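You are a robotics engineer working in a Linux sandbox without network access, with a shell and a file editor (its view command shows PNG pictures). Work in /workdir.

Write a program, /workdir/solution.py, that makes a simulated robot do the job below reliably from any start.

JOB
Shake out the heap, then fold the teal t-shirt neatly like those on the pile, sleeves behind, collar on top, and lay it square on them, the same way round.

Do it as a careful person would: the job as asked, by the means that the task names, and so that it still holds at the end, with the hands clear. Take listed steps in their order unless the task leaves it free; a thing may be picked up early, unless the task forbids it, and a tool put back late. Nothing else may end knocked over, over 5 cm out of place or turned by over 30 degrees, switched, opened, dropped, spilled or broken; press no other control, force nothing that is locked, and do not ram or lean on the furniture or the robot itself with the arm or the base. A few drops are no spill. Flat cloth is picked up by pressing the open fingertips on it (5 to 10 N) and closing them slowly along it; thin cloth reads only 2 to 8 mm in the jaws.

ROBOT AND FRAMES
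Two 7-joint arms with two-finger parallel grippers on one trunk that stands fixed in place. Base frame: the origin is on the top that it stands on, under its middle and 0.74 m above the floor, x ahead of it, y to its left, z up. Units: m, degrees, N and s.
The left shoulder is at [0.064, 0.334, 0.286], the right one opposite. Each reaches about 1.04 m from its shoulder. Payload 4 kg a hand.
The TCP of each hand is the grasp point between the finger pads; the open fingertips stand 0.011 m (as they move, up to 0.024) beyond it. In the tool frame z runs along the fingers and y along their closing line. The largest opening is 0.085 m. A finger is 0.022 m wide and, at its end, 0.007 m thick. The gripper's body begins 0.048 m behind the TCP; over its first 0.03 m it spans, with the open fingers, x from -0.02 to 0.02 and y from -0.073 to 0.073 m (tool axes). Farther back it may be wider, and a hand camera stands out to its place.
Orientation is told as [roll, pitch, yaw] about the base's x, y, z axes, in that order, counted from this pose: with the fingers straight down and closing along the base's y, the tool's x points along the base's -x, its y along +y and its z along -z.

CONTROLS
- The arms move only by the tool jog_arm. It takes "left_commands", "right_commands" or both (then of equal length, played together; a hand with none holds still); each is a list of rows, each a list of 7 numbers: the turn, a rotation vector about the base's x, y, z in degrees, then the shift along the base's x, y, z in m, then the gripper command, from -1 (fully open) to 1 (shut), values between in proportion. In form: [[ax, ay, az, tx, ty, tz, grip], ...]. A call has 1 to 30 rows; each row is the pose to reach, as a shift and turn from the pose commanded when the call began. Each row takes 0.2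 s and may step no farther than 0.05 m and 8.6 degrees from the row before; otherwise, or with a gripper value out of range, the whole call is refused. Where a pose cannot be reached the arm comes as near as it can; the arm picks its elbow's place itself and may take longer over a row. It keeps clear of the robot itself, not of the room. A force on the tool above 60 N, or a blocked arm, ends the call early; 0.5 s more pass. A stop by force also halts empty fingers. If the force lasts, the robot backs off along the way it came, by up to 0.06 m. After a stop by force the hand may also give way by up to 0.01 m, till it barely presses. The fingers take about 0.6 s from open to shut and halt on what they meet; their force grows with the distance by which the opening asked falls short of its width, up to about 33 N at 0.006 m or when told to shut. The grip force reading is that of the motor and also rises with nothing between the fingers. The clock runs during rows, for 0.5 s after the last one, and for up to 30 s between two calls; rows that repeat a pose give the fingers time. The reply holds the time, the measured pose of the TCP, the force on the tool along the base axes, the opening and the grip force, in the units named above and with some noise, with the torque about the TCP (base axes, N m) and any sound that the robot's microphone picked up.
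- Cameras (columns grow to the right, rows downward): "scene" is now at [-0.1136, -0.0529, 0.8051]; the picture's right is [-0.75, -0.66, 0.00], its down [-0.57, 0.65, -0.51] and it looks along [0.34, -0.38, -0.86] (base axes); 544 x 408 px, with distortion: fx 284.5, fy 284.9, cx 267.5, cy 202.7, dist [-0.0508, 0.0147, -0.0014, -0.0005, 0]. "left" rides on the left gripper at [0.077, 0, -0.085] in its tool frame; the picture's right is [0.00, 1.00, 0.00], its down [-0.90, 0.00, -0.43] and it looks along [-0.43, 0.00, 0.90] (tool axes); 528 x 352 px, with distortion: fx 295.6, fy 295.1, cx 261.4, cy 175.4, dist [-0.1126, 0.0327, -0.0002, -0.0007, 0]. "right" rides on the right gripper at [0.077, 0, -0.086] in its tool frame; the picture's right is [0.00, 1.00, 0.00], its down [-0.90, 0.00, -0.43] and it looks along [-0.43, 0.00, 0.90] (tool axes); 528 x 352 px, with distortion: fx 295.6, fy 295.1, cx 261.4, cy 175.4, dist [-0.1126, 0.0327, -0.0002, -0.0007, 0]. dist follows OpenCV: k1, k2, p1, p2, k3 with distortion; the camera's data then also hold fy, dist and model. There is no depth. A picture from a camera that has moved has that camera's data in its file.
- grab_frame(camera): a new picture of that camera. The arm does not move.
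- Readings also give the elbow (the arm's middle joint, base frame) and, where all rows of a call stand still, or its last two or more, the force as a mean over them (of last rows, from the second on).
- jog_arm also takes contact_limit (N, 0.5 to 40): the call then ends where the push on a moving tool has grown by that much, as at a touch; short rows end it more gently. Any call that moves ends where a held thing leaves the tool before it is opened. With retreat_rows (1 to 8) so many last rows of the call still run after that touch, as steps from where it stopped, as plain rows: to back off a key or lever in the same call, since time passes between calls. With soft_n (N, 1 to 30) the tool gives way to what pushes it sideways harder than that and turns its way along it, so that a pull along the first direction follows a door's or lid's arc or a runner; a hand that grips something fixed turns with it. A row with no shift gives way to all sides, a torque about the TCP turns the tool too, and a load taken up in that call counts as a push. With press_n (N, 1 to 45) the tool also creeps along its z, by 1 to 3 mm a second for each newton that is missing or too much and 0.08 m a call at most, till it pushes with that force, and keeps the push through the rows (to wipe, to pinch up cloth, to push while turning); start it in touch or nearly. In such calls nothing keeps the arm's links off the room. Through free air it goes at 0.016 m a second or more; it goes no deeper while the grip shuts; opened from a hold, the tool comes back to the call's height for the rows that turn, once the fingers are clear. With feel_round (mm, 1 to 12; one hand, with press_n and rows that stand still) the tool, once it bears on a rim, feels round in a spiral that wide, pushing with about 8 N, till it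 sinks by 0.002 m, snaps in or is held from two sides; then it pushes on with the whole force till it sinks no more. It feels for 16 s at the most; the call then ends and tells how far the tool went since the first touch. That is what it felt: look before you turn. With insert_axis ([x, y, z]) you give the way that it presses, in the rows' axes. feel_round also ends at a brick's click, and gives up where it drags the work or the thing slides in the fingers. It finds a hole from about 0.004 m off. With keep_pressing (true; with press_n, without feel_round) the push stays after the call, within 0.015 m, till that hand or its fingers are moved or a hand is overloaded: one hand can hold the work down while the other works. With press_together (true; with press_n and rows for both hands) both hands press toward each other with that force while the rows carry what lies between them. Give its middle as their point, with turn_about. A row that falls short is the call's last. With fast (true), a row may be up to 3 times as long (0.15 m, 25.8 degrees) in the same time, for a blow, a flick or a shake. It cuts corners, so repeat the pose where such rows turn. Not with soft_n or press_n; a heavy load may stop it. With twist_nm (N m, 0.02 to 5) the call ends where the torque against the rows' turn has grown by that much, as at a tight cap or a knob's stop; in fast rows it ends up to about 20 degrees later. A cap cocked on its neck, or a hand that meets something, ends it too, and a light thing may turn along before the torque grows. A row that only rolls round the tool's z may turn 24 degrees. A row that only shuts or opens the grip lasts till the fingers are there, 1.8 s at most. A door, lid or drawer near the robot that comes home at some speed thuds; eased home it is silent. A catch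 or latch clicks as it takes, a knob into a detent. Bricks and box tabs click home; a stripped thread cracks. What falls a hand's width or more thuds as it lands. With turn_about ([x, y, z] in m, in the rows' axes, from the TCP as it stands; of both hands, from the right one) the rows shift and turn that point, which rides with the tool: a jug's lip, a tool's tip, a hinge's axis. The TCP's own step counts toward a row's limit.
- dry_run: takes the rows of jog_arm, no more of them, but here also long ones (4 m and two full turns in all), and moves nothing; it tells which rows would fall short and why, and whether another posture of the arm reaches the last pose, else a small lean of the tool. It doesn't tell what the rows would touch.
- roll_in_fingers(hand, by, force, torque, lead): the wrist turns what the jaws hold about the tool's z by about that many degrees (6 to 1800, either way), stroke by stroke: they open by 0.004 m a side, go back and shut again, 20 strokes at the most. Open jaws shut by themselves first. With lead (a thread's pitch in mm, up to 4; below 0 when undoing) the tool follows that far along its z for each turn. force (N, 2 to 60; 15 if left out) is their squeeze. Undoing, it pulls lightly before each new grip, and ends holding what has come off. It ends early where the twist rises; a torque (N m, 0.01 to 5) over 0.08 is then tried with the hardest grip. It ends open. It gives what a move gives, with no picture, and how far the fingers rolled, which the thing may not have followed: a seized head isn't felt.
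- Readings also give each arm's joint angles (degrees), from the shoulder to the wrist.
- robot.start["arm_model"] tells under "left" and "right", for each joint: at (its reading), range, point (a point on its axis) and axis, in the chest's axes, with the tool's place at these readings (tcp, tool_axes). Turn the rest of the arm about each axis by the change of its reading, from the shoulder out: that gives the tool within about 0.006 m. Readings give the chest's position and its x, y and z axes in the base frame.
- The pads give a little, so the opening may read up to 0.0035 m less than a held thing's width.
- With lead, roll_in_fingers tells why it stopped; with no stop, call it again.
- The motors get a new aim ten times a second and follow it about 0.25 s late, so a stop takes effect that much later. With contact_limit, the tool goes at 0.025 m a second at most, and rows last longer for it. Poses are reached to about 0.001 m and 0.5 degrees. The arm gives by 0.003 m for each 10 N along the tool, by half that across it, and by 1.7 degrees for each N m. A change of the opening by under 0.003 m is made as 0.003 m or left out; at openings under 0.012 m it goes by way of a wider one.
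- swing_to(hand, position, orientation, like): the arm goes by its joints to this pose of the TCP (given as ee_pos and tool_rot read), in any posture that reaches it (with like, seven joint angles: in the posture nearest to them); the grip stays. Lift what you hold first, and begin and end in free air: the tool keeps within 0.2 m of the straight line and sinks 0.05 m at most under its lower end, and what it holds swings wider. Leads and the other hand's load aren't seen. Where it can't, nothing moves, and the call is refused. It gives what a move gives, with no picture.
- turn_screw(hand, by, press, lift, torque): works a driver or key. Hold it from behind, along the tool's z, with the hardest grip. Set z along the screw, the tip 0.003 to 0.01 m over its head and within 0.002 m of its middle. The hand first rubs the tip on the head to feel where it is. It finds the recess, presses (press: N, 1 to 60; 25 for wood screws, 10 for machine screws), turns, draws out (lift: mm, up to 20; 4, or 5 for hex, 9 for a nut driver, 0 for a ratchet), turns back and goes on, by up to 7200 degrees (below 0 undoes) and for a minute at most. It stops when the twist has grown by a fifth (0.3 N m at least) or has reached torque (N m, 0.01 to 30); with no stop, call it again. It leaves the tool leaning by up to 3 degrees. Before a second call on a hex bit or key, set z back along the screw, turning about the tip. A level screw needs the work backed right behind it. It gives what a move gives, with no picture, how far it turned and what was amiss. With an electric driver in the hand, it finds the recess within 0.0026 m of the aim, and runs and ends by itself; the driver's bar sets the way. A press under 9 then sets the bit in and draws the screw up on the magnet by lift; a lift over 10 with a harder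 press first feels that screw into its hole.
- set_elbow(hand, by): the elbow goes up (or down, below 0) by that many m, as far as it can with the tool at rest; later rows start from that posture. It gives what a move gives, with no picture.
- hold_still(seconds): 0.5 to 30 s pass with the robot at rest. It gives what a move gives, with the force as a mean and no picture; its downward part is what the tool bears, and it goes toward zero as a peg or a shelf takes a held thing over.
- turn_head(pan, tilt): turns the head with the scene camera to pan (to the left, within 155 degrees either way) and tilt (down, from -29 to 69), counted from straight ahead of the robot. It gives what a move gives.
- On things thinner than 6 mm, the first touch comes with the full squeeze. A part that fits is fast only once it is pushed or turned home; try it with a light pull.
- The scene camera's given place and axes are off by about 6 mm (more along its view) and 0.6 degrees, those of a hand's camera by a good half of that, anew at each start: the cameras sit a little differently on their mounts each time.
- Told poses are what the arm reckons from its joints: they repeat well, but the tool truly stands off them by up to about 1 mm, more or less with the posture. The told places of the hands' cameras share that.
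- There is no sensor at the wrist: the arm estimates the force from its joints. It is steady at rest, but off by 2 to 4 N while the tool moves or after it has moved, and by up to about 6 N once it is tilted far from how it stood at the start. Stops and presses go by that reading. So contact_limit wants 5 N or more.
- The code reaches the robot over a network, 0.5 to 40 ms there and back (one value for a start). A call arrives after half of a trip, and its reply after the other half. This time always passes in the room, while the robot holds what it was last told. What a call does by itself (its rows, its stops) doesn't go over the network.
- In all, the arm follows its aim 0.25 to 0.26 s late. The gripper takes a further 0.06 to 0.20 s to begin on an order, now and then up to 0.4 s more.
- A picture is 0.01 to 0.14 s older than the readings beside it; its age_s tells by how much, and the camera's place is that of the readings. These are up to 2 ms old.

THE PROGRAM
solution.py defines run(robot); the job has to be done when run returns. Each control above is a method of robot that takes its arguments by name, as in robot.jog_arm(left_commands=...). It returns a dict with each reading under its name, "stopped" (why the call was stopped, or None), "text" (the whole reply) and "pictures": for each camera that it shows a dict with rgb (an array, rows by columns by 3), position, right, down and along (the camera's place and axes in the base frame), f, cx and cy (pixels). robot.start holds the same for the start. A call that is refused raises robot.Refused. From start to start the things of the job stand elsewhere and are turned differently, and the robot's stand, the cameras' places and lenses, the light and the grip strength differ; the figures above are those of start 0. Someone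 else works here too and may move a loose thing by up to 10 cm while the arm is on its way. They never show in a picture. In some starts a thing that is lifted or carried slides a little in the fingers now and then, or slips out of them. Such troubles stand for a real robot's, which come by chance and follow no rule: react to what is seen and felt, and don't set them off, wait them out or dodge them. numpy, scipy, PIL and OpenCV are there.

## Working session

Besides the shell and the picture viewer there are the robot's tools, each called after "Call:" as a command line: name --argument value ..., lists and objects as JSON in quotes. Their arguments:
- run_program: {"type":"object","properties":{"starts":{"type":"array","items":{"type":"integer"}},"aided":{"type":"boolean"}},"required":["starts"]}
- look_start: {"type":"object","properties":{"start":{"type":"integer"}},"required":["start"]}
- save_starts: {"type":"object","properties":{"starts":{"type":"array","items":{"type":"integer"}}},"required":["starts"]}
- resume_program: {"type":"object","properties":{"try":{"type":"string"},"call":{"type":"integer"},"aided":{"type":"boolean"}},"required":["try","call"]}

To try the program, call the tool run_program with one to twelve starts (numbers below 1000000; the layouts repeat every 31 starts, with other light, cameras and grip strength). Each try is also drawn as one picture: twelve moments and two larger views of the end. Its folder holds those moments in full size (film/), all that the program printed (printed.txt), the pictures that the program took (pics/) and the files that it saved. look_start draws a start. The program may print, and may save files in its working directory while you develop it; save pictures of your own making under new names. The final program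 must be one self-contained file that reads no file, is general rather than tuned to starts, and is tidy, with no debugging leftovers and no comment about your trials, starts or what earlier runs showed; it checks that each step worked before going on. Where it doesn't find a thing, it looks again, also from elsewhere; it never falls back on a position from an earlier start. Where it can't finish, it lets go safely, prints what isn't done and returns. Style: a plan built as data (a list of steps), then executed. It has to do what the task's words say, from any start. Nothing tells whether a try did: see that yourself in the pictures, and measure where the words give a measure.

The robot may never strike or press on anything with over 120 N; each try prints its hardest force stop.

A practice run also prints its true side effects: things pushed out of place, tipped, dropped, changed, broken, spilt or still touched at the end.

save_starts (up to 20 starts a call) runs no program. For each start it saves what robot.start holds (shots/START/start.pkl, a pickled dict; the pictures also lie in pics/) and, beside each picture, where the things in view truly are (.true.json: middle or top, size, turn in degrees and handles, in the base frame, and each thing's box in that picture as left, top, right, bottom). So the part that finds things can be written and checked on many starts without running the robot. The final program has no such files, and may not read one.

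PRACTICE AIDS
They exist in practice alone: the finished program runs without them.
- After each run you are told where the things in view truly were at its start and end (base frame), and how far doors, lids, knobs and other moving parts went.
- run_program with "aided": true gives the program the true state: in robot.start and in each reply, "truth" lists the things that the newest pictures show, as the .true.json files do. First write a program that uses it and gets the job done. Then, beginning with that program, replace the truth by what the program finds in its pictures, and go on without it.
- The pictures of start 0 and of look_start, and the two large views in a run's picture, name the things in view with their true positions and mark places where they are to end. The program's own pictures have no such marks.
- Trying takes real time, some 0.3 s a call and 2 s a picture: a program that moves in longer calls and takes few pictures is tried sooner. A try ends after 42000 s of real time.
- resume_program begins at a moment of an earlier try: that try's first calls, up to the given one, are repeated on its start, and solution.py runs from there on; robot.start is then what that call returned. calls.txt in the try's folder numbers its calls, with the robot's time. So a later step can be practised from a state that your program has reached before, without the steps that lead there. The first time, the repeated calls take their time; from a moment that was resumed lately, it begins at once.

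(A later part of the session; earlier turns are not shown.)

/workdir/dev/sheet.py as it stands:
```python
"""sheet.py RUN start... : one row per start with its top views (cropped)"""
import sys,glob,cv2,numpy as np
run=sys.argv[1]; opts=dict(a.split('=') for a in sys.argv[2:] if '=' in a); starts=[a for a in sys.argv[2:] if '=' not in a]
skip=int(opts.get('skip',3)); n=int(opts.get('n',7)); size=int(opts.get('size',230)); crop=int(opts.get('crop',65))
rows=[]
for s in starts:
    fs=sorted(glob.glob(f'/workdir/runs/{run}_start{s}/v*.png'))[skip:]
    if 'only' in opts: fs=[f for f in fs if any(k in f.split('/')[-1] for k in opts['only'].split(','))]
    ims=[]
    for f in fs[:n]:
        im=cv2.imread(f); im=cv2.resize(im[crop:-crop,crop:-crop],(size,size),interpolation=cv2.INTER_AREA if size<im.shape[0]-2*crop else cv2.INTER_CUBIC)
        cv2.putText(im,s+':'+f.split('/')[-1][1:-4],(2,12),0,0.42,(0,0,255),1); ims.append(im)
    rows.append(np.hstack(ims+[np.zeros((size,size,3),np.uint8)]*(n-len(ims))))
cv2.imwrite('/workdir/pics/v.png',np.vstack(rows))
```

View /workdir/runs/016_start58/film.png

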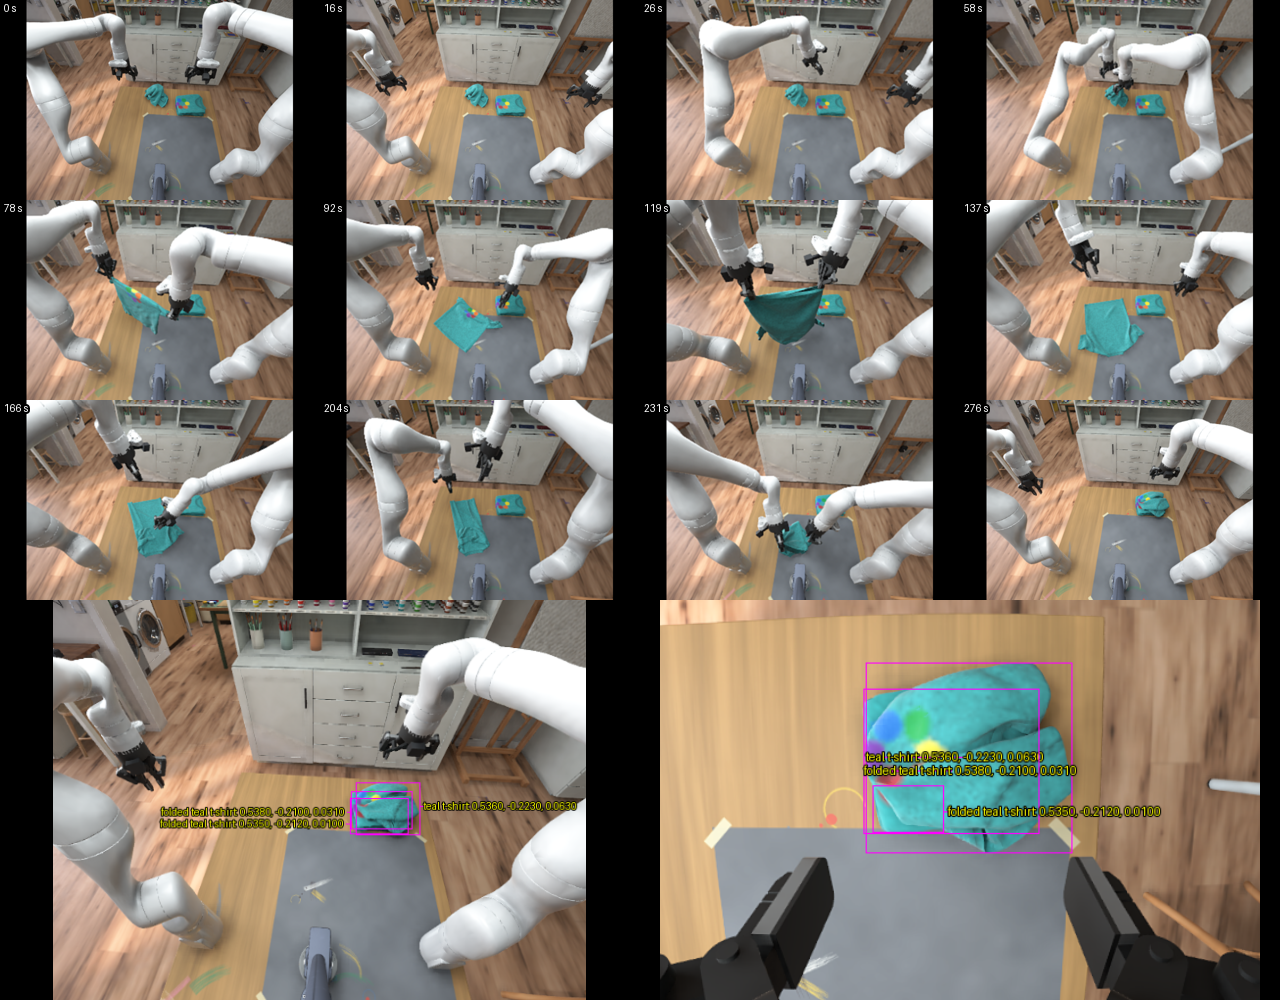

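```bash
cd /workdir/runs && for s in 36 39 44 48 58 31 60 45 32 34 47 42; do echo -n "$s ($((s%31))): "; grep variant 016_start$s/log.txt | cut -c14-; done; cat ../dev/ids.py | cut -c1-300; cd ..; python3 dev/sheet.py 016 36 39 32 34 47 42 skip=2 n=8 size=200 crop=55
```

```text
36 (5): variant 27 {'side_gap': 0.045, 'side_inset': 0.017, 'hem_gap': 0.045, 'hem_inset': 0.018, 'lay_lean': 30, 'half_rise': 0.1, 'half_lean': 20, 'carry_two': True, 'carry_tilt': 0}
39 (8): variant 7 {'side_gap': 0.045, 'side_inset': 0.005, 'hem_gap': 0.045, 'hem_inset': 0.005, 'lay_lean': 30, 'half_rise': 0.1, 'half_lean': 20, 'carry_two': False, 'carry_tilt': 0}
44 (13): variant 24 {'side_gap': 0.045, 'side_inset': 0.005, 'hem_gap': 0.045, 'hem_inset': 0.005, 'lay_lean': 30, 'half_rise': 0.1, 'half_lean': 20, 'carry_two': False, 'carry_tilt': 0}
48 (17): variant 13 {'side_gap': 0.03, 'side_inset': 0.002, 'hem_gap': 0.045, 'hem_inset': 0.005, 'lay_lean': 0, 'half_rise': 0.1, 'half_lean': 0, 'carry_two': False, 'carry_tilt': 30}
58 (27): variant 7 {'side_gap': 0.045, 'side_inset': 0.005, 'hem_gap': 0.045, 'hem_inset': 0.005, 'lay_lean': 30, 'half_rise': 0.1, 'half_lean': 20, 'carry_two': False, 'carry_tilt': 0}
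31 (0): variant 15 {'side_gap': 0.045, 'side_inset': 0.005, 'hem_gap': 0.045, 'hem_inset': 0.005, 'lay_lean': 30, 'half_rise': 0.1, 'half_lean': 20, 'carry_two': False, 'carry_tilt': 0}
60 (29): variant 15 {'side_gap': 0.045, 'side_inset': 0.005, 'hem_gap': 0.045, 'hem_inset': 0.005, 'lay_lean': 30, 'half_rise': 0.1, 'half_lean': 20, 'carry_two': False, 'carry_tilt': 0}
45 (14): variant 14 {'side_gap': 0.036, 'side_inset': 0.005, 'side_lean': 45, 'hem_gap': 0.045, 'hem_inset': 0.005, 'lay_lean': 0, 'half_rise': 0.13, 'half_lean': 20, 'carry_two': False, 'carry_tilt': 0}
32 (1): variant 6 {'side_gap': 0.045, 'side_inset': 0.005, 'hem_gap': 0.045, 'hem_inset': 0.005, 'lay_lean': 30, 'half_rise': 0.1, 'half_lean': 20, 'carry_two': False, 'carry_tilt': 0}
34 (3): variant 14 {'side_gap': 0.036, 'side_inset': 0.005, 'side_lean': 45, 'hem_gap': 0.045, 'hem_inset': 0.005, 'lay_lean': 0, 'half_rise': 0.13, 'half_lean': 20, 'carry_two': False, 'carry_tilt': 0}
47 (16): variant 11 {'side_gap': 0.036, 'side_inset': 0.005, 'side_lean': 45, 'hem_gap': 0.032, 'hem_inset': 0.004, 'lay_lean': 30, 'half_rise': 0.1, 'half_lean': 0, 'carry_two': True, 'carry_tilt': 30}
42 (11): variant 18 {'side_gap': 0.045, 'side_inset': 0.005, 'hem_gap': 0.045, 'hem_inset': 0.005, 'lay_lean': 30, 'half_rise': 0.1, 'half_lean': 20, 'carry_two': False, 'carry_tilt': 0}
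IDS={0: [0.46, -0.03, 0.37, 0.42, -0.62, 0.26], 1: [0.38, 0.52, 0.32, 0.38, 0.03, 0.34], 2: [0.43, 0.33, 0.31, 0.46, -0.06, 0.29], 3: [0.41, 0.47, 0.35, 0.38, 0.01, 0.36], 4: [0.49, 0.44, 0.34, 0.37, -0.05, 0.34], 5: [0.42, 0.19, 0.32, 0.43, -0.17, 0.28], 6: [0.41, 0.48, 0.33, 0.38, 0.02, 0.31], 7: 
def which(robot):
    v=np.array(robot.start['left_ee_pos']+robot.start['right_ee_pos'])
    return min(IDS,key=lambda s:np.abs(np.array(IDS[s])-v).sum())
```

View /workdir/pics/v.png

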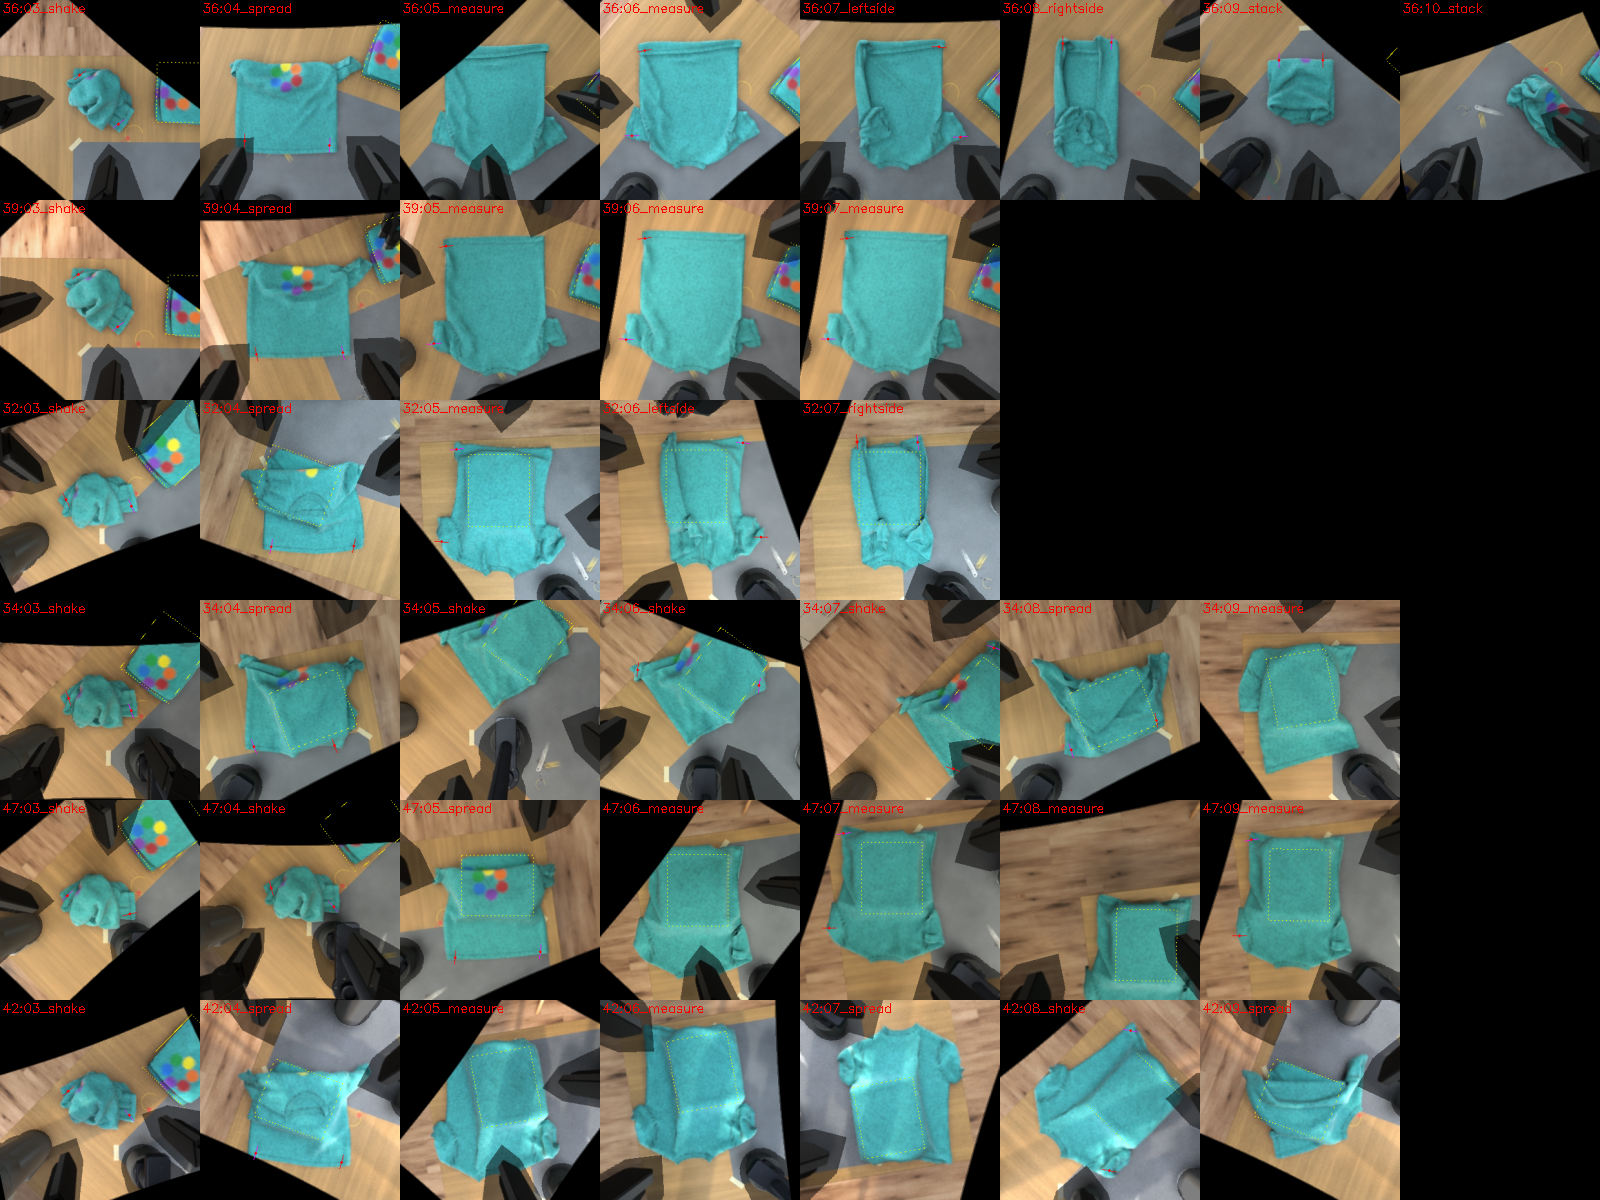

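```bash
cd /workdir && ls -d runs/014_* | tr '\n' ' '; python3 - <<'P'
import glob,cv2,numpy as np
ims=[]
for d in sorted(glob.glob('/workdir/runs/014_start*')):
    fs=[f for f in sorted(glob.glob(d+'/v*.png')) if 'stack' in f or 'check' in f]
    for f in ([fs[0],fs[-1]] if fs else []):
        im=cv2.imread(f); im=cv2.resize(im[125:-125,125:-125],(260,260),interpolation=cv2.INTER_CUBIC)
        cv2.putText(im,d.split('start')[1]+':'+f.split('/')[-1][1:-4],(2,12),0,0.45,(0,0,255),1); ims.append(im)
ims+=[0*ims[0]]*(-len(ims)%6)
cv2.imwrite('/workdir/pics/v.png',np.vstack([np.hstack(ims[i:i+6]) for i in range(0,len(ims),6)]))
P
cat src/v2.py | cut -c1-400
```

```text
runs/014_start1 runs/014_start12 runs/014_start13 runs/014_start17 runs/014_start19 runs/014_start24 runs/014_start25 runs/014_start27 runs/014_start29 runs/014_start4 runs/014_start5 runs/014_start7 def variant(s):
    S=[{},dict(side_lean=0,side_sweep=0),dict(side_lean=45,side_rise=0.04),dict(sleeve_turn=90),dict(hem_turn=0),dict(side_rise=0.08)]
    H=[{},dict(half_lean=0),dict(half_lean=50,half_pinch=0.03),dict(half_pinch=0.03,half_rise=0.13)]
    C=[{},dict(carry_lean=40),dict(carry_two=True),dict(carry_inset=0.03),dict(carry_inset=0.005,carry_gap=0.06,carry_lean=40)]
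    T={5:(0,0,0,0),7:(1,1,1,1),25:(2,2,0,2),12:(0,3,0,3),13:(1,4,3,2),17:(2,5,1,4),27:(0,1,0,0),24:(1,2,1,3),19:(2,3,2,1),29:(0,4,3,4),4:(1,5,0,0),1:(2,0,1,0)}
    a,b,c,d=T.get(s,(1,0,0,0))
    v=dict(tip_inset=(0.016,0.023,0.030)[a],**S[b],**H[c],**C[d])
    for a,b in v.items(): setattr(Tune,a,b)
    log('start',s,v)
```

View /workdir/pics/v.png

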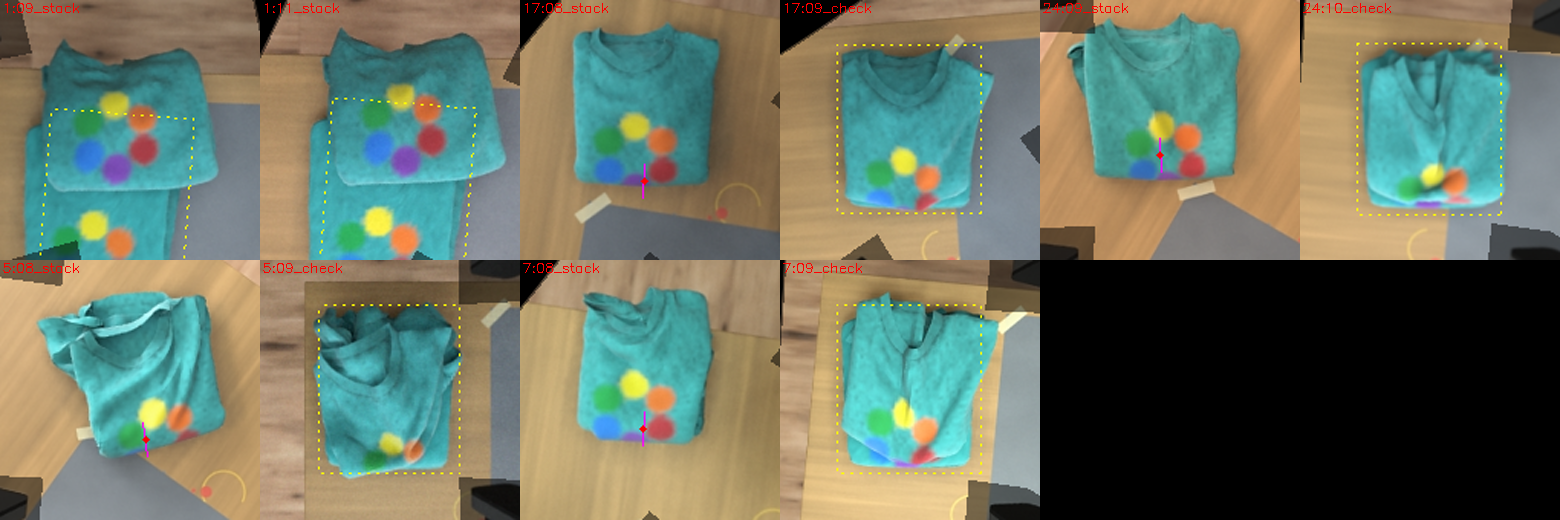

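```bash
cd /tmp/src_014 && sed -n '/^class Tune/,/^def ground/p;/^def fold_keys/,/^# ---.*where/p' e_routes.py; sed -n '/def fold_half/,/def check/p' f_steps.py; sed -n '/STEP half/,$p' /workdir/runs/014_start17/log.txt | cut -c1-330
```

```text
class Tune:
    side_lean, side_rise, side_bias, side_gap, side_z, side_sweep = 30, 0.05, 0.0, 0.022, 0.012, 0.03
    hem_turn, sleeve_turn, side_pull, tip_inset = 90, 0, 0.005, 0.022
    half_lean, half_rise, half_gap, half_pinch, half_bias = 40, 0.09, 0.022, 0.045, 0.0
    carry_inset, carry_gap, carry_lean, carry_two = 0.015, 0.045, 0, False


def ground(pile, xy, margin=0.0):
def fold_keys(start, goal, yaw, heights, rise, lean, gap, sweep, pinch_gap=PINCH_GAP):
    """Pinch an edge, carry it over in an arch and let it go with the wrist leaning ahead."""
    keys = pinch_keys(start, yaw, heights[0], gap=pinch_gap)
    ahead = unit(goal - start)
    for share, up in ((0.08, 0.45), (0.3, 0.88), (0.55, 1.0), (0.82, 0.62), (1, 0)):
        z = TIP_HEIGHT + heights[0] + share * (heights[1] - heights[0]) + up * rise
        keys.append(Key(lifted(start + share * (goal - start), z), yaw,
                        lean=share * lean * ahead, step=0.03))
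    return keys + release_keys(keys[-1], gap, sweep * ahead)


def side_tracks(flat, side, sleeve, hem, pile):
    """Fold a side onto the back by its sleeve and its hem corner, both given as (s, t)."""
    tracks = []
    for (s, t), reach, turn, pull in ((sleeve, abs(sleeve[1]), Tune.sleeve_turn, -Tune.side_pull),
                                      (hem, max(abs(hem[1]), BODY_HALF - 0.018), Tune.hem_turn, Tune.side_pull)):
        start = flat.at(s, t)
        goal = flat.at(s + pull, side * (pile.width - reach + Tune.side_bias))
        heights = ground(pile, start, 0.012), ground(pile, goal, 0.02) + Tune.side_z
        tracks.append(fold_keys(start, goal, flat.angle + turn, heights, Tune.side_rise,
                                Tune.side_lean, Tune.side_gap, Tune.side_sweep))
    return tracks


def half_tracks(flat, length, pile):
    """Fold the collar half onto the hem half by the shoulders."""
    tracks, inset = [], Tune.half_pinch / 2 + 0.008
    for t in np.array([1, -1]) * (pile.width / 2 - 0.02):
        start, goal = flat.at(inset, t), flat.at(length + 0.025 - inset + Tune.half_bias, t)
        heights = ground(pile, start), ground(pile, goal, 0.05) + 0.022
        tracks.append(fold_keys(start, goal, flat.angle + 90, heights, Tune.half_rise,
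                                Tune.half_lean, Tune.half_gap, 0.035, Tune.half_pinch))
    return tracks


def carry_tracks(folded, pile):
    """Lift the folded shirt by its fold and draw it over the pile, collar end first."""
    length, along = folded.length, heading(folded.angle)
    grip = folded.at(Tune.carry_inset - length / 2)
    base, top = ground(pile, grip, 0.01), length + pile.top + 0.05
    apart = 0.15 if Tune.carry_two else 0.0
    raised = np.array([*(grip + 0.7 * length * along), top, folded.angle, apart])
    holds = [np.array([*(grip + 0.15 * length * along), base + 0.45 * length, folded.angle, apart]), raised]
    holds += blend(raised, [*pile.at(pile.length / 2 + 0.025), top, pile.angle, apart])
    end = Tune.carry_inset - pile.length / 2
    for s, z in ((pile.length / 2, length - 0.01), (0.0, 0.62 * length), (end + 0.03, 0.075), (end, 0.042)):
        holds.append([*pile.at(s), pile.top + z, holds[-1][3], apart])
    tracks = []
    for hand, side in zip(HANDS[:1 + Tune.carry_two], (0.5, -0.5)):
        keys = pinch_keys(grip + side * apart * heading(folded.angle + 90), folded.angle + 90,
                          base + 0.008, gap=Tune.carry_gap)
        keys += [replace(key, step=0.03) for key in hold_keys(holds)[hand]]
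        for key, share in zip(keys[-3:], (0.4, 0.8, 1)):
            key.lean = -share * Tune.carry_lean * heading(pile.angle)
        tracks.append(keys + release_keys(keys[-1], 0.025, -0.03 * heading(pile.angle) * (Tune.carry_lean > 0)))
    return tracks


# ---------------------------------------------------------------- where to lay the shirt
    def fold_half(self):
        s, t = self.flat.of(self.outline)
        self.flat = Frame(self.flat.at(s.min()), self.flat.angle)
        self.run_tracks(half_tracks(self.flat, self.length, self.pile))
        self.around = ring(self.flat.at(0.77 * self.length), 0.17)

    def lay_on_pile(self):
        view, shirt, printed = self.look_at_shirt(self.flat.angle)
        folded = fit_box(view.outline(view.morph(shirt, cv2.MORPH_CLOSE, 0.024)), self.flat.angle)
        self.run_tracks(carry_tracks(folded, self.pile))

    def check(self):
 146.5  2736 STEP half
 146.5  2736    route 3.4 l at [0.253, 0.109] yaw 99 lean 0/11 r at [0.276, -0.036] yaw 279 lean 6/11
 150.7  2740    elbow off left 0.28 twist 144 [102.0, 45.8, 89.9, 137.7, -63.4, 60.8, -69.6]
 153.1  2741    set_elbow left [78.1, 20.0, 41.9, 137.0, -38.2, 28.7, -103.3]
 156.9  2820    fingers l w0.0000 g30 z0.028 F[1.4, 0.9, 6.5] r w0.0032 g38 z0.029 F[2.0, -2.4, 6.3]
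 156.9  2820 TROUBLE the left hand caught no cloth -> None l w0.0000 g30 z0.028 F[1.4, 0.9, 6.5] r w0.0032 g38 z0.029 F[2.0, -2.4, 6.3]
 159.3  2872 STEP half
 159.3  2872    route 3.4 l at [0.253, 0.109] yaw 99 lean 0/11 r at [0.276, -0.036] yaw 279 lean 6/11
 168.3  3055    fingers l w0.0048 g11 z0.029 F[-0.2, -1.0, 6.8] r w0.0045 g38 z0.028 F[2.2, -1.3, 6.8]
 170.5  3116    fingers l w0.0035 g38 z0.031 F[0.6, -1.1, 1.8] r w0.0045 g38 z0.028 F[2.3, -1.3, 6.9]
 176.2  3252 STEP stack
 178.8  3255    truth own [[0.622, 0.183, 0.011], [0.646, 0.042, 0.009], [0.603, 0.035, 0.012], [0.584, 0.093, 0.026]] neck [0.664, 0.118, 0.002] top 0.047 open 0.24
 178.8  3255    look v08_stack.png left eye [0.545, 0.08, 0.442]
 178.8  3255    route 0.5 r at [0.477, 0.077] yaw 98 lean 0/40
 182.9  3258    elbow off right 0.137 twist 53 [23.3, 55.2, -45.0, 71.3, 38.7, 68.3, 28.4]
 184.6  3280    elbow off right 0.138 twist 53 [24.5, 60.4, -41.5, 74.2, 41.4, 60.7, 26.3]
 186.9  3332    elbow off right 0.137 twist 53 [24.6, 60.8, -41.2, 74.2, 41.7, 60.1, 26.1]
 186.9  3332    fingers l w0.0851 g0 z0.270 F[-0.6, -1.0, 0.4] r w0.0051 g37 z0.032 F[0.1, -2.8, 6.5]
 200.3  3576 STEP check
 202.3  3579    truth own [[0.584, -0.347, 0.039], [0.422, -0.31, 0.056], [0.443, -0.267, 0.055], [0.5, -0.249, 0.072]] neck [0.5, -0.328, 0.058] top 0.092 open 0.24
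 202.3  3579    look v09_check.png right eye [0.505, -0.244, 0.44]
 202.3  3579 END
```

```bash
cd /workdir && python3 - <<'P'
import glob,cv2,numpy as np
ims=[]
for d,keys in (('014_start17',['07','08','09']),('014_start7',['07','08']),('016_start44',['08']),('014_start24',['08','09']),('014_start5',['07','08']),('016_start45',['08','09'])):
    for k in keys:
        f=glob.glob(f'/workdir/runs/{d}/v{k}*.png')[0]
        im=cv2.imread(f); c=85 if 'side' in f else 125; im=cv2.resize(im[c:-c,c:-c],(400,400),interpolation=cv2.INTER_CUBIC)
        cv2.putText(im,d+':'+f.split('/')[-1][1:-4],(2,12),0,0.45,(0,0,255),1); ims.append(im)
ims+=[0*ims[0]]*(-len(ims)%4)
cv2.imwrite('/workdir/pics/v.png',np.vstack([np.hstack(ims[i:i+4]) for i in range(0,len(ims),4)]))
P
```

```text
(no output)
```

View /workdir/pics/v.png

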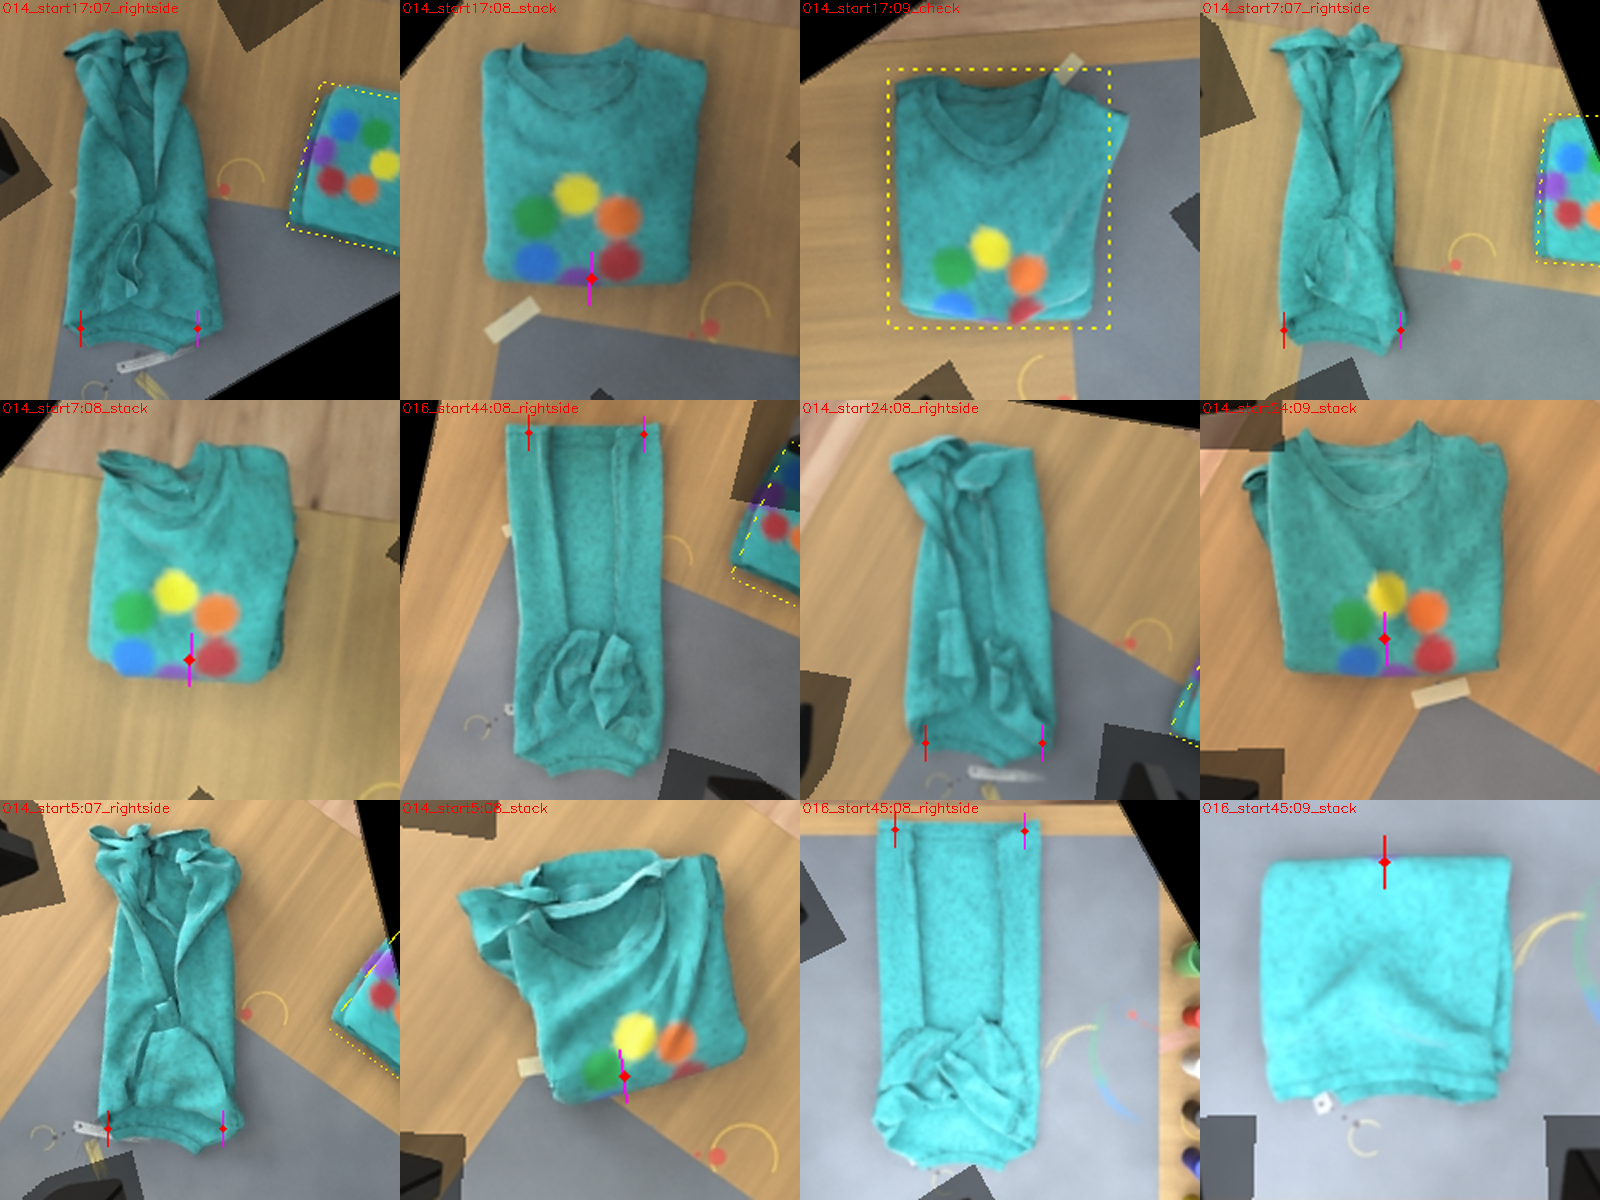

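```bash
cd /workdir && python3 - <<'P'
import glob,cv2,numpy as np
ims=[]
for d,keys in (('016_start47',['07','09']),('016_start32',['05','06','07']),('016_start42',['06']),('016_start34',['04']),('016_start39',['05'])):
    for k in keys:
        f=glob.glob(f'/workdir/runs/{d}/v{k}*.png')[0]
        im=cv2.imread(f); c=45; im=cv2.resize(im[c:-c,c:-c],(400,400),interpolation=cv2.INTER_CUBIC)
        cv2.putText(im,d+':'+f.split('/')[-1][1:-4],(2,12),0,0.45,(0,0,255),1); ims.append(im)
ims+=[0*ims[0]]*(-len(ims)%4)
cv2.imwrite('/workdir/pics/v.png',np.vstack([np.hstack(ims[i:i+4]) for i in range(0,len(ims),4)]))
P
cd runs; grep -hE "lays|pile \[" 016_start{47,32,42,34,39}/log.txt | cut -c14-220; sed -n '/STEP measure/,/TROUBLE/p' 016_start47/log.txt | cut -c1-250 | head -24;  sed -n '/STEP shake/,/TROUBLE/p' 016_start47/log.txt | grep route | head -1; grep route 016_start47/log.txt | head -2; grep "route" 016_start39/log.txt | tail -3
```

```text
   pile [0.36, -0.1] -52.98 0.221 0.188 0.034
   lays {True: ([0.18, 0.139], -52.98, True, 16.522), False: ([0.396, 0.152], -102.98, False, 112.528), 'shaken': ([0.185, -0.233], 37.02, True, 9.031)}
   pile [0.355, -0.112] -47.666 0.224 0.189 0.038
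   lays {True: ([0.153, 0.11], -47.666, True, 15.299), False: ([0.384, 0.212], -97.666, False, 78.251), 'shaken': ([0.436, 0.096], -117.666, False, 9.461)}
   pile [0.324, -0.141] -44.037 0.224 0.188 0.038
   lays {True: ([0.164, 0.125], -54.037, True, 19.126), False: ([0.375, 0.171], -104.037, False, 115.796), 'shaken': ([0.377, 0.03], -114.037, False, 11.891)}
   pile [0.32, -0.059] -36.193 0.22 0.186 0.03
   lays {True: ([0.114, 0.167], -46.193, True, 20.473), False: ([0.358, -0.21], 113.807, False, 133.667), 'shaken': ([0.169, -0.096], 33.807, True, 9.917)}
   pile [0.474, -0.237] -92.457 0.221 0.185 0.038
   lays {True: ([0.064, 0.021], 17.543, True, 13.978), False: ([0.614, 0.237], -152.457, False, 12.837), 'shaken': ([0.272, 0.192], -22.457, True, 8.48)}
 162.0  1514 STEP measure
 175.5  1543    fingers l w0.0296 g0 z0.270 F[-0.2, -0.6, 1.4] r w0.0848 g0 z0.275 F[0.0, 1.5, -0.2]
 175.5  1544    truth own [[0.569, -0.136, 0.002], [0.333, -0.292, 0.008], [0.145, -0.007, 0.018], [0.419, 0.119, 0.002]] neck [0.21, 0.12, 0.002] top 0.048 open 0.8
 175.5  1544    look v06_measure.png right eye [0.338, -0.081, 0.38]
 186.5  1553    fingers l w0.0848 g0 z0.456 F[2.3, -0.2, 0.6] r w0.0848 g0 z0.270 F[0.7, 0.7, 3.5]
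 186.5  1554    truth own [[0.569, -0.136, 0.002], [0.333, -0.292, 0.008], [0.145, -0.007, 0.018], [0.419, 0.119, 0.002]] neck [0.21, 0.12, 0.002] top 0.048 open 0.8
 186.5  1554    look v07_measure.png left eye [0.301, -0.062, 0.563]
 186.5  1554    outline s -0.0 0.423 len 0.43 0.03:-131/109 0.06:-170/162 0.12:-159/189 0.18:-140/174 0.24:-135/142 0.30:-135/140 0.36:-148/138 0.40:-152/140
 186.5  1554 STEP left side
 186.5  1554    route 0.7 l at [0.422, 0.14] yaw -53 lean 0/45 r at [0.562, -0.122] yaw -47 lean 0/46
 198.2  1564    fingers l w0.0848 g0 z0.170 F[-0.5, -2.2, 2.1] r w0.0848 g0 z0.170 F[1.2, 0.4, 1.2]
 198.2  1564    shift left 0.011
 199.0  1565    fingers l w0.0848 g0 z0.170 F[-0.5, -2.2, 2.1] r w0.0848 g0 z0.170 F[1.1, 0.4, 1.3]
 199.0  1566    shift right 0.006
 202.6  1621    fingers l w0.0000 g31 z0.022 F[0.0, 0.1, 1.4] r w0.0024 g43 z0.026 F[-1.2, -0.1, 8.1]
 202.6  1621 TROUBLE the left hand caught no cloth -> None l w0.0000 g31 z0.022 F[0.0, 0.1, 1.4] r w0.0024 g43 z0.026 F[-1.2, -0.1, 8.1]
 205.7  1678 STEP measure
 209.2  1680    fingers l w0.0348 g0 z0.170 F[0.9, 1.5, 2.4] r w0.0852 g0 z0.454 F[1.1, 1.9, 0.5]
 209.2  1681    truth own [[0.569, -0.135, 0.004], [0.341, -0.294, 0.007], [0.145, -0.007, 0.018], [0.419, 0.116, -0.009]] neck [0.213, 0.119, 0.002] top 0.049 open 0.8
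 209.2  1681    look v08_measure.png right eye [0.497, -0.148, 0.561]
 222.1  1693    fingers l w0.0852 g0 z0.455 F[0.8, -0.5, 0.3] r w0.0852 g0 z0.270 F[-0.4, 0.3, 0.2]
 222.1  1693    truth own [[0.569, -0.135, 0.004], [0.341, -0.294, 0.007], [0.145, -0.007, 0.018], [0.419, 0.116, -0.009]] neck [0.213, 0.119, 0.002] top 0.049 open 0.8
 222.1  1693    look v09_measure.png left eye [0.294, -0.008, 0.563]
 222.1  1693    outline s -0.0 0.426 len 0.413 0.03:-135/103 0.06:-167/160 0.12:-156/183 0.18:-138/177 0.24:-135/144 0.30:-136/141 0.36:-148/140 0.40:-153/137
  38.7    65    route 17.0 l at [0.093, 0.006] yaw 13 lean 30/30 r at [0.151, 0.2] yaw 43 lean 18/30
  38.7    65    route 17.0 l at [0.093, 0.006] yaw 13 lean 30/30 r at [0.151, 0.2] yaw 43 lean 18/30
  79.4   104    route 11.5 l at [0.168, 0.193] yaw 283 lean 18/30 r at [0.109, -0.0] yaw 313 lean 12/30
 127.5  1217    route 7.9 r at [0.122, 0.239] yaw 19 lean 24/32 l at [0.422, 0.292] yaw 25 lean 0/30
 154.7  1240    route 32.4 r at [0.113, 0.245] yaw 19 lean 30/39 l at [0.426, 0.3] yaw 26 lean 0/30
 178.0  1260    route 28.9 r at [0.114, 0.244] yaw 19 lean 30/39 l at [0.426, 0.299] yaw 26 lean 0/30
```

View /workdir/pics/v.png

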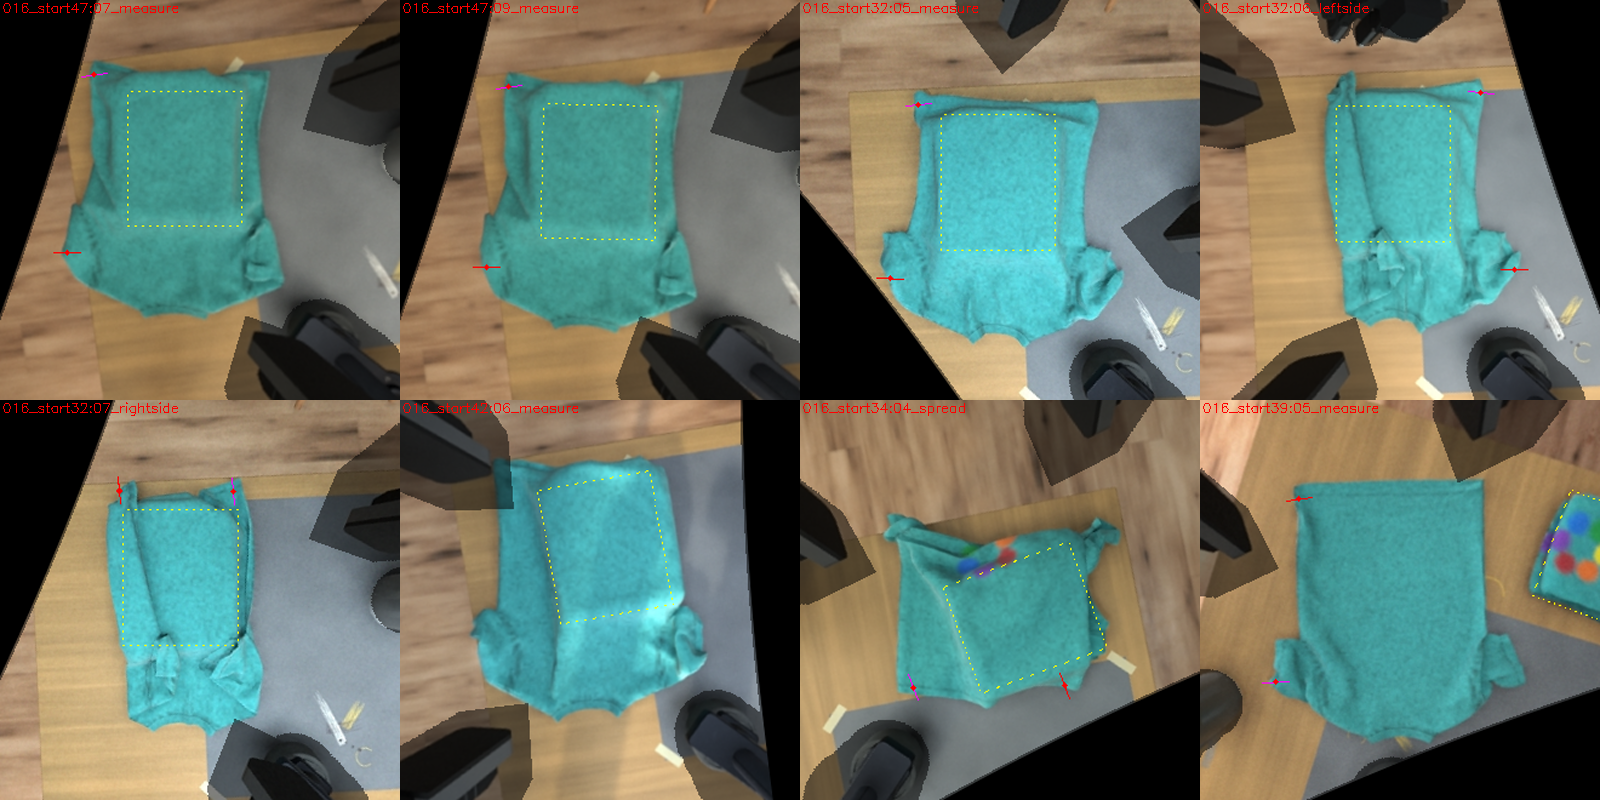

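```bash
cd /workdir; ls; wc -l src/*
```

```text
dev
pics
runs
shots
solution.py
src
start0
   80 src/a_head.py
  189 src/b_arm.py
   12 src/build.sh
  224 src/c_robot.py
  229 src/d_vision.py
  310 src/e_routes.py
  301 src/f_steps.py
   43 src/g_plan.py
   14 src/t_lib.py
  109 src/t_mock.py
   32 src/t_plan.py
    0 src/v0.py
   38 src/v1.py
    9 src/v2.py
   16 src/v3.py
    8 src/v4.py
   82 src/z_dev.py
 1696 total
```

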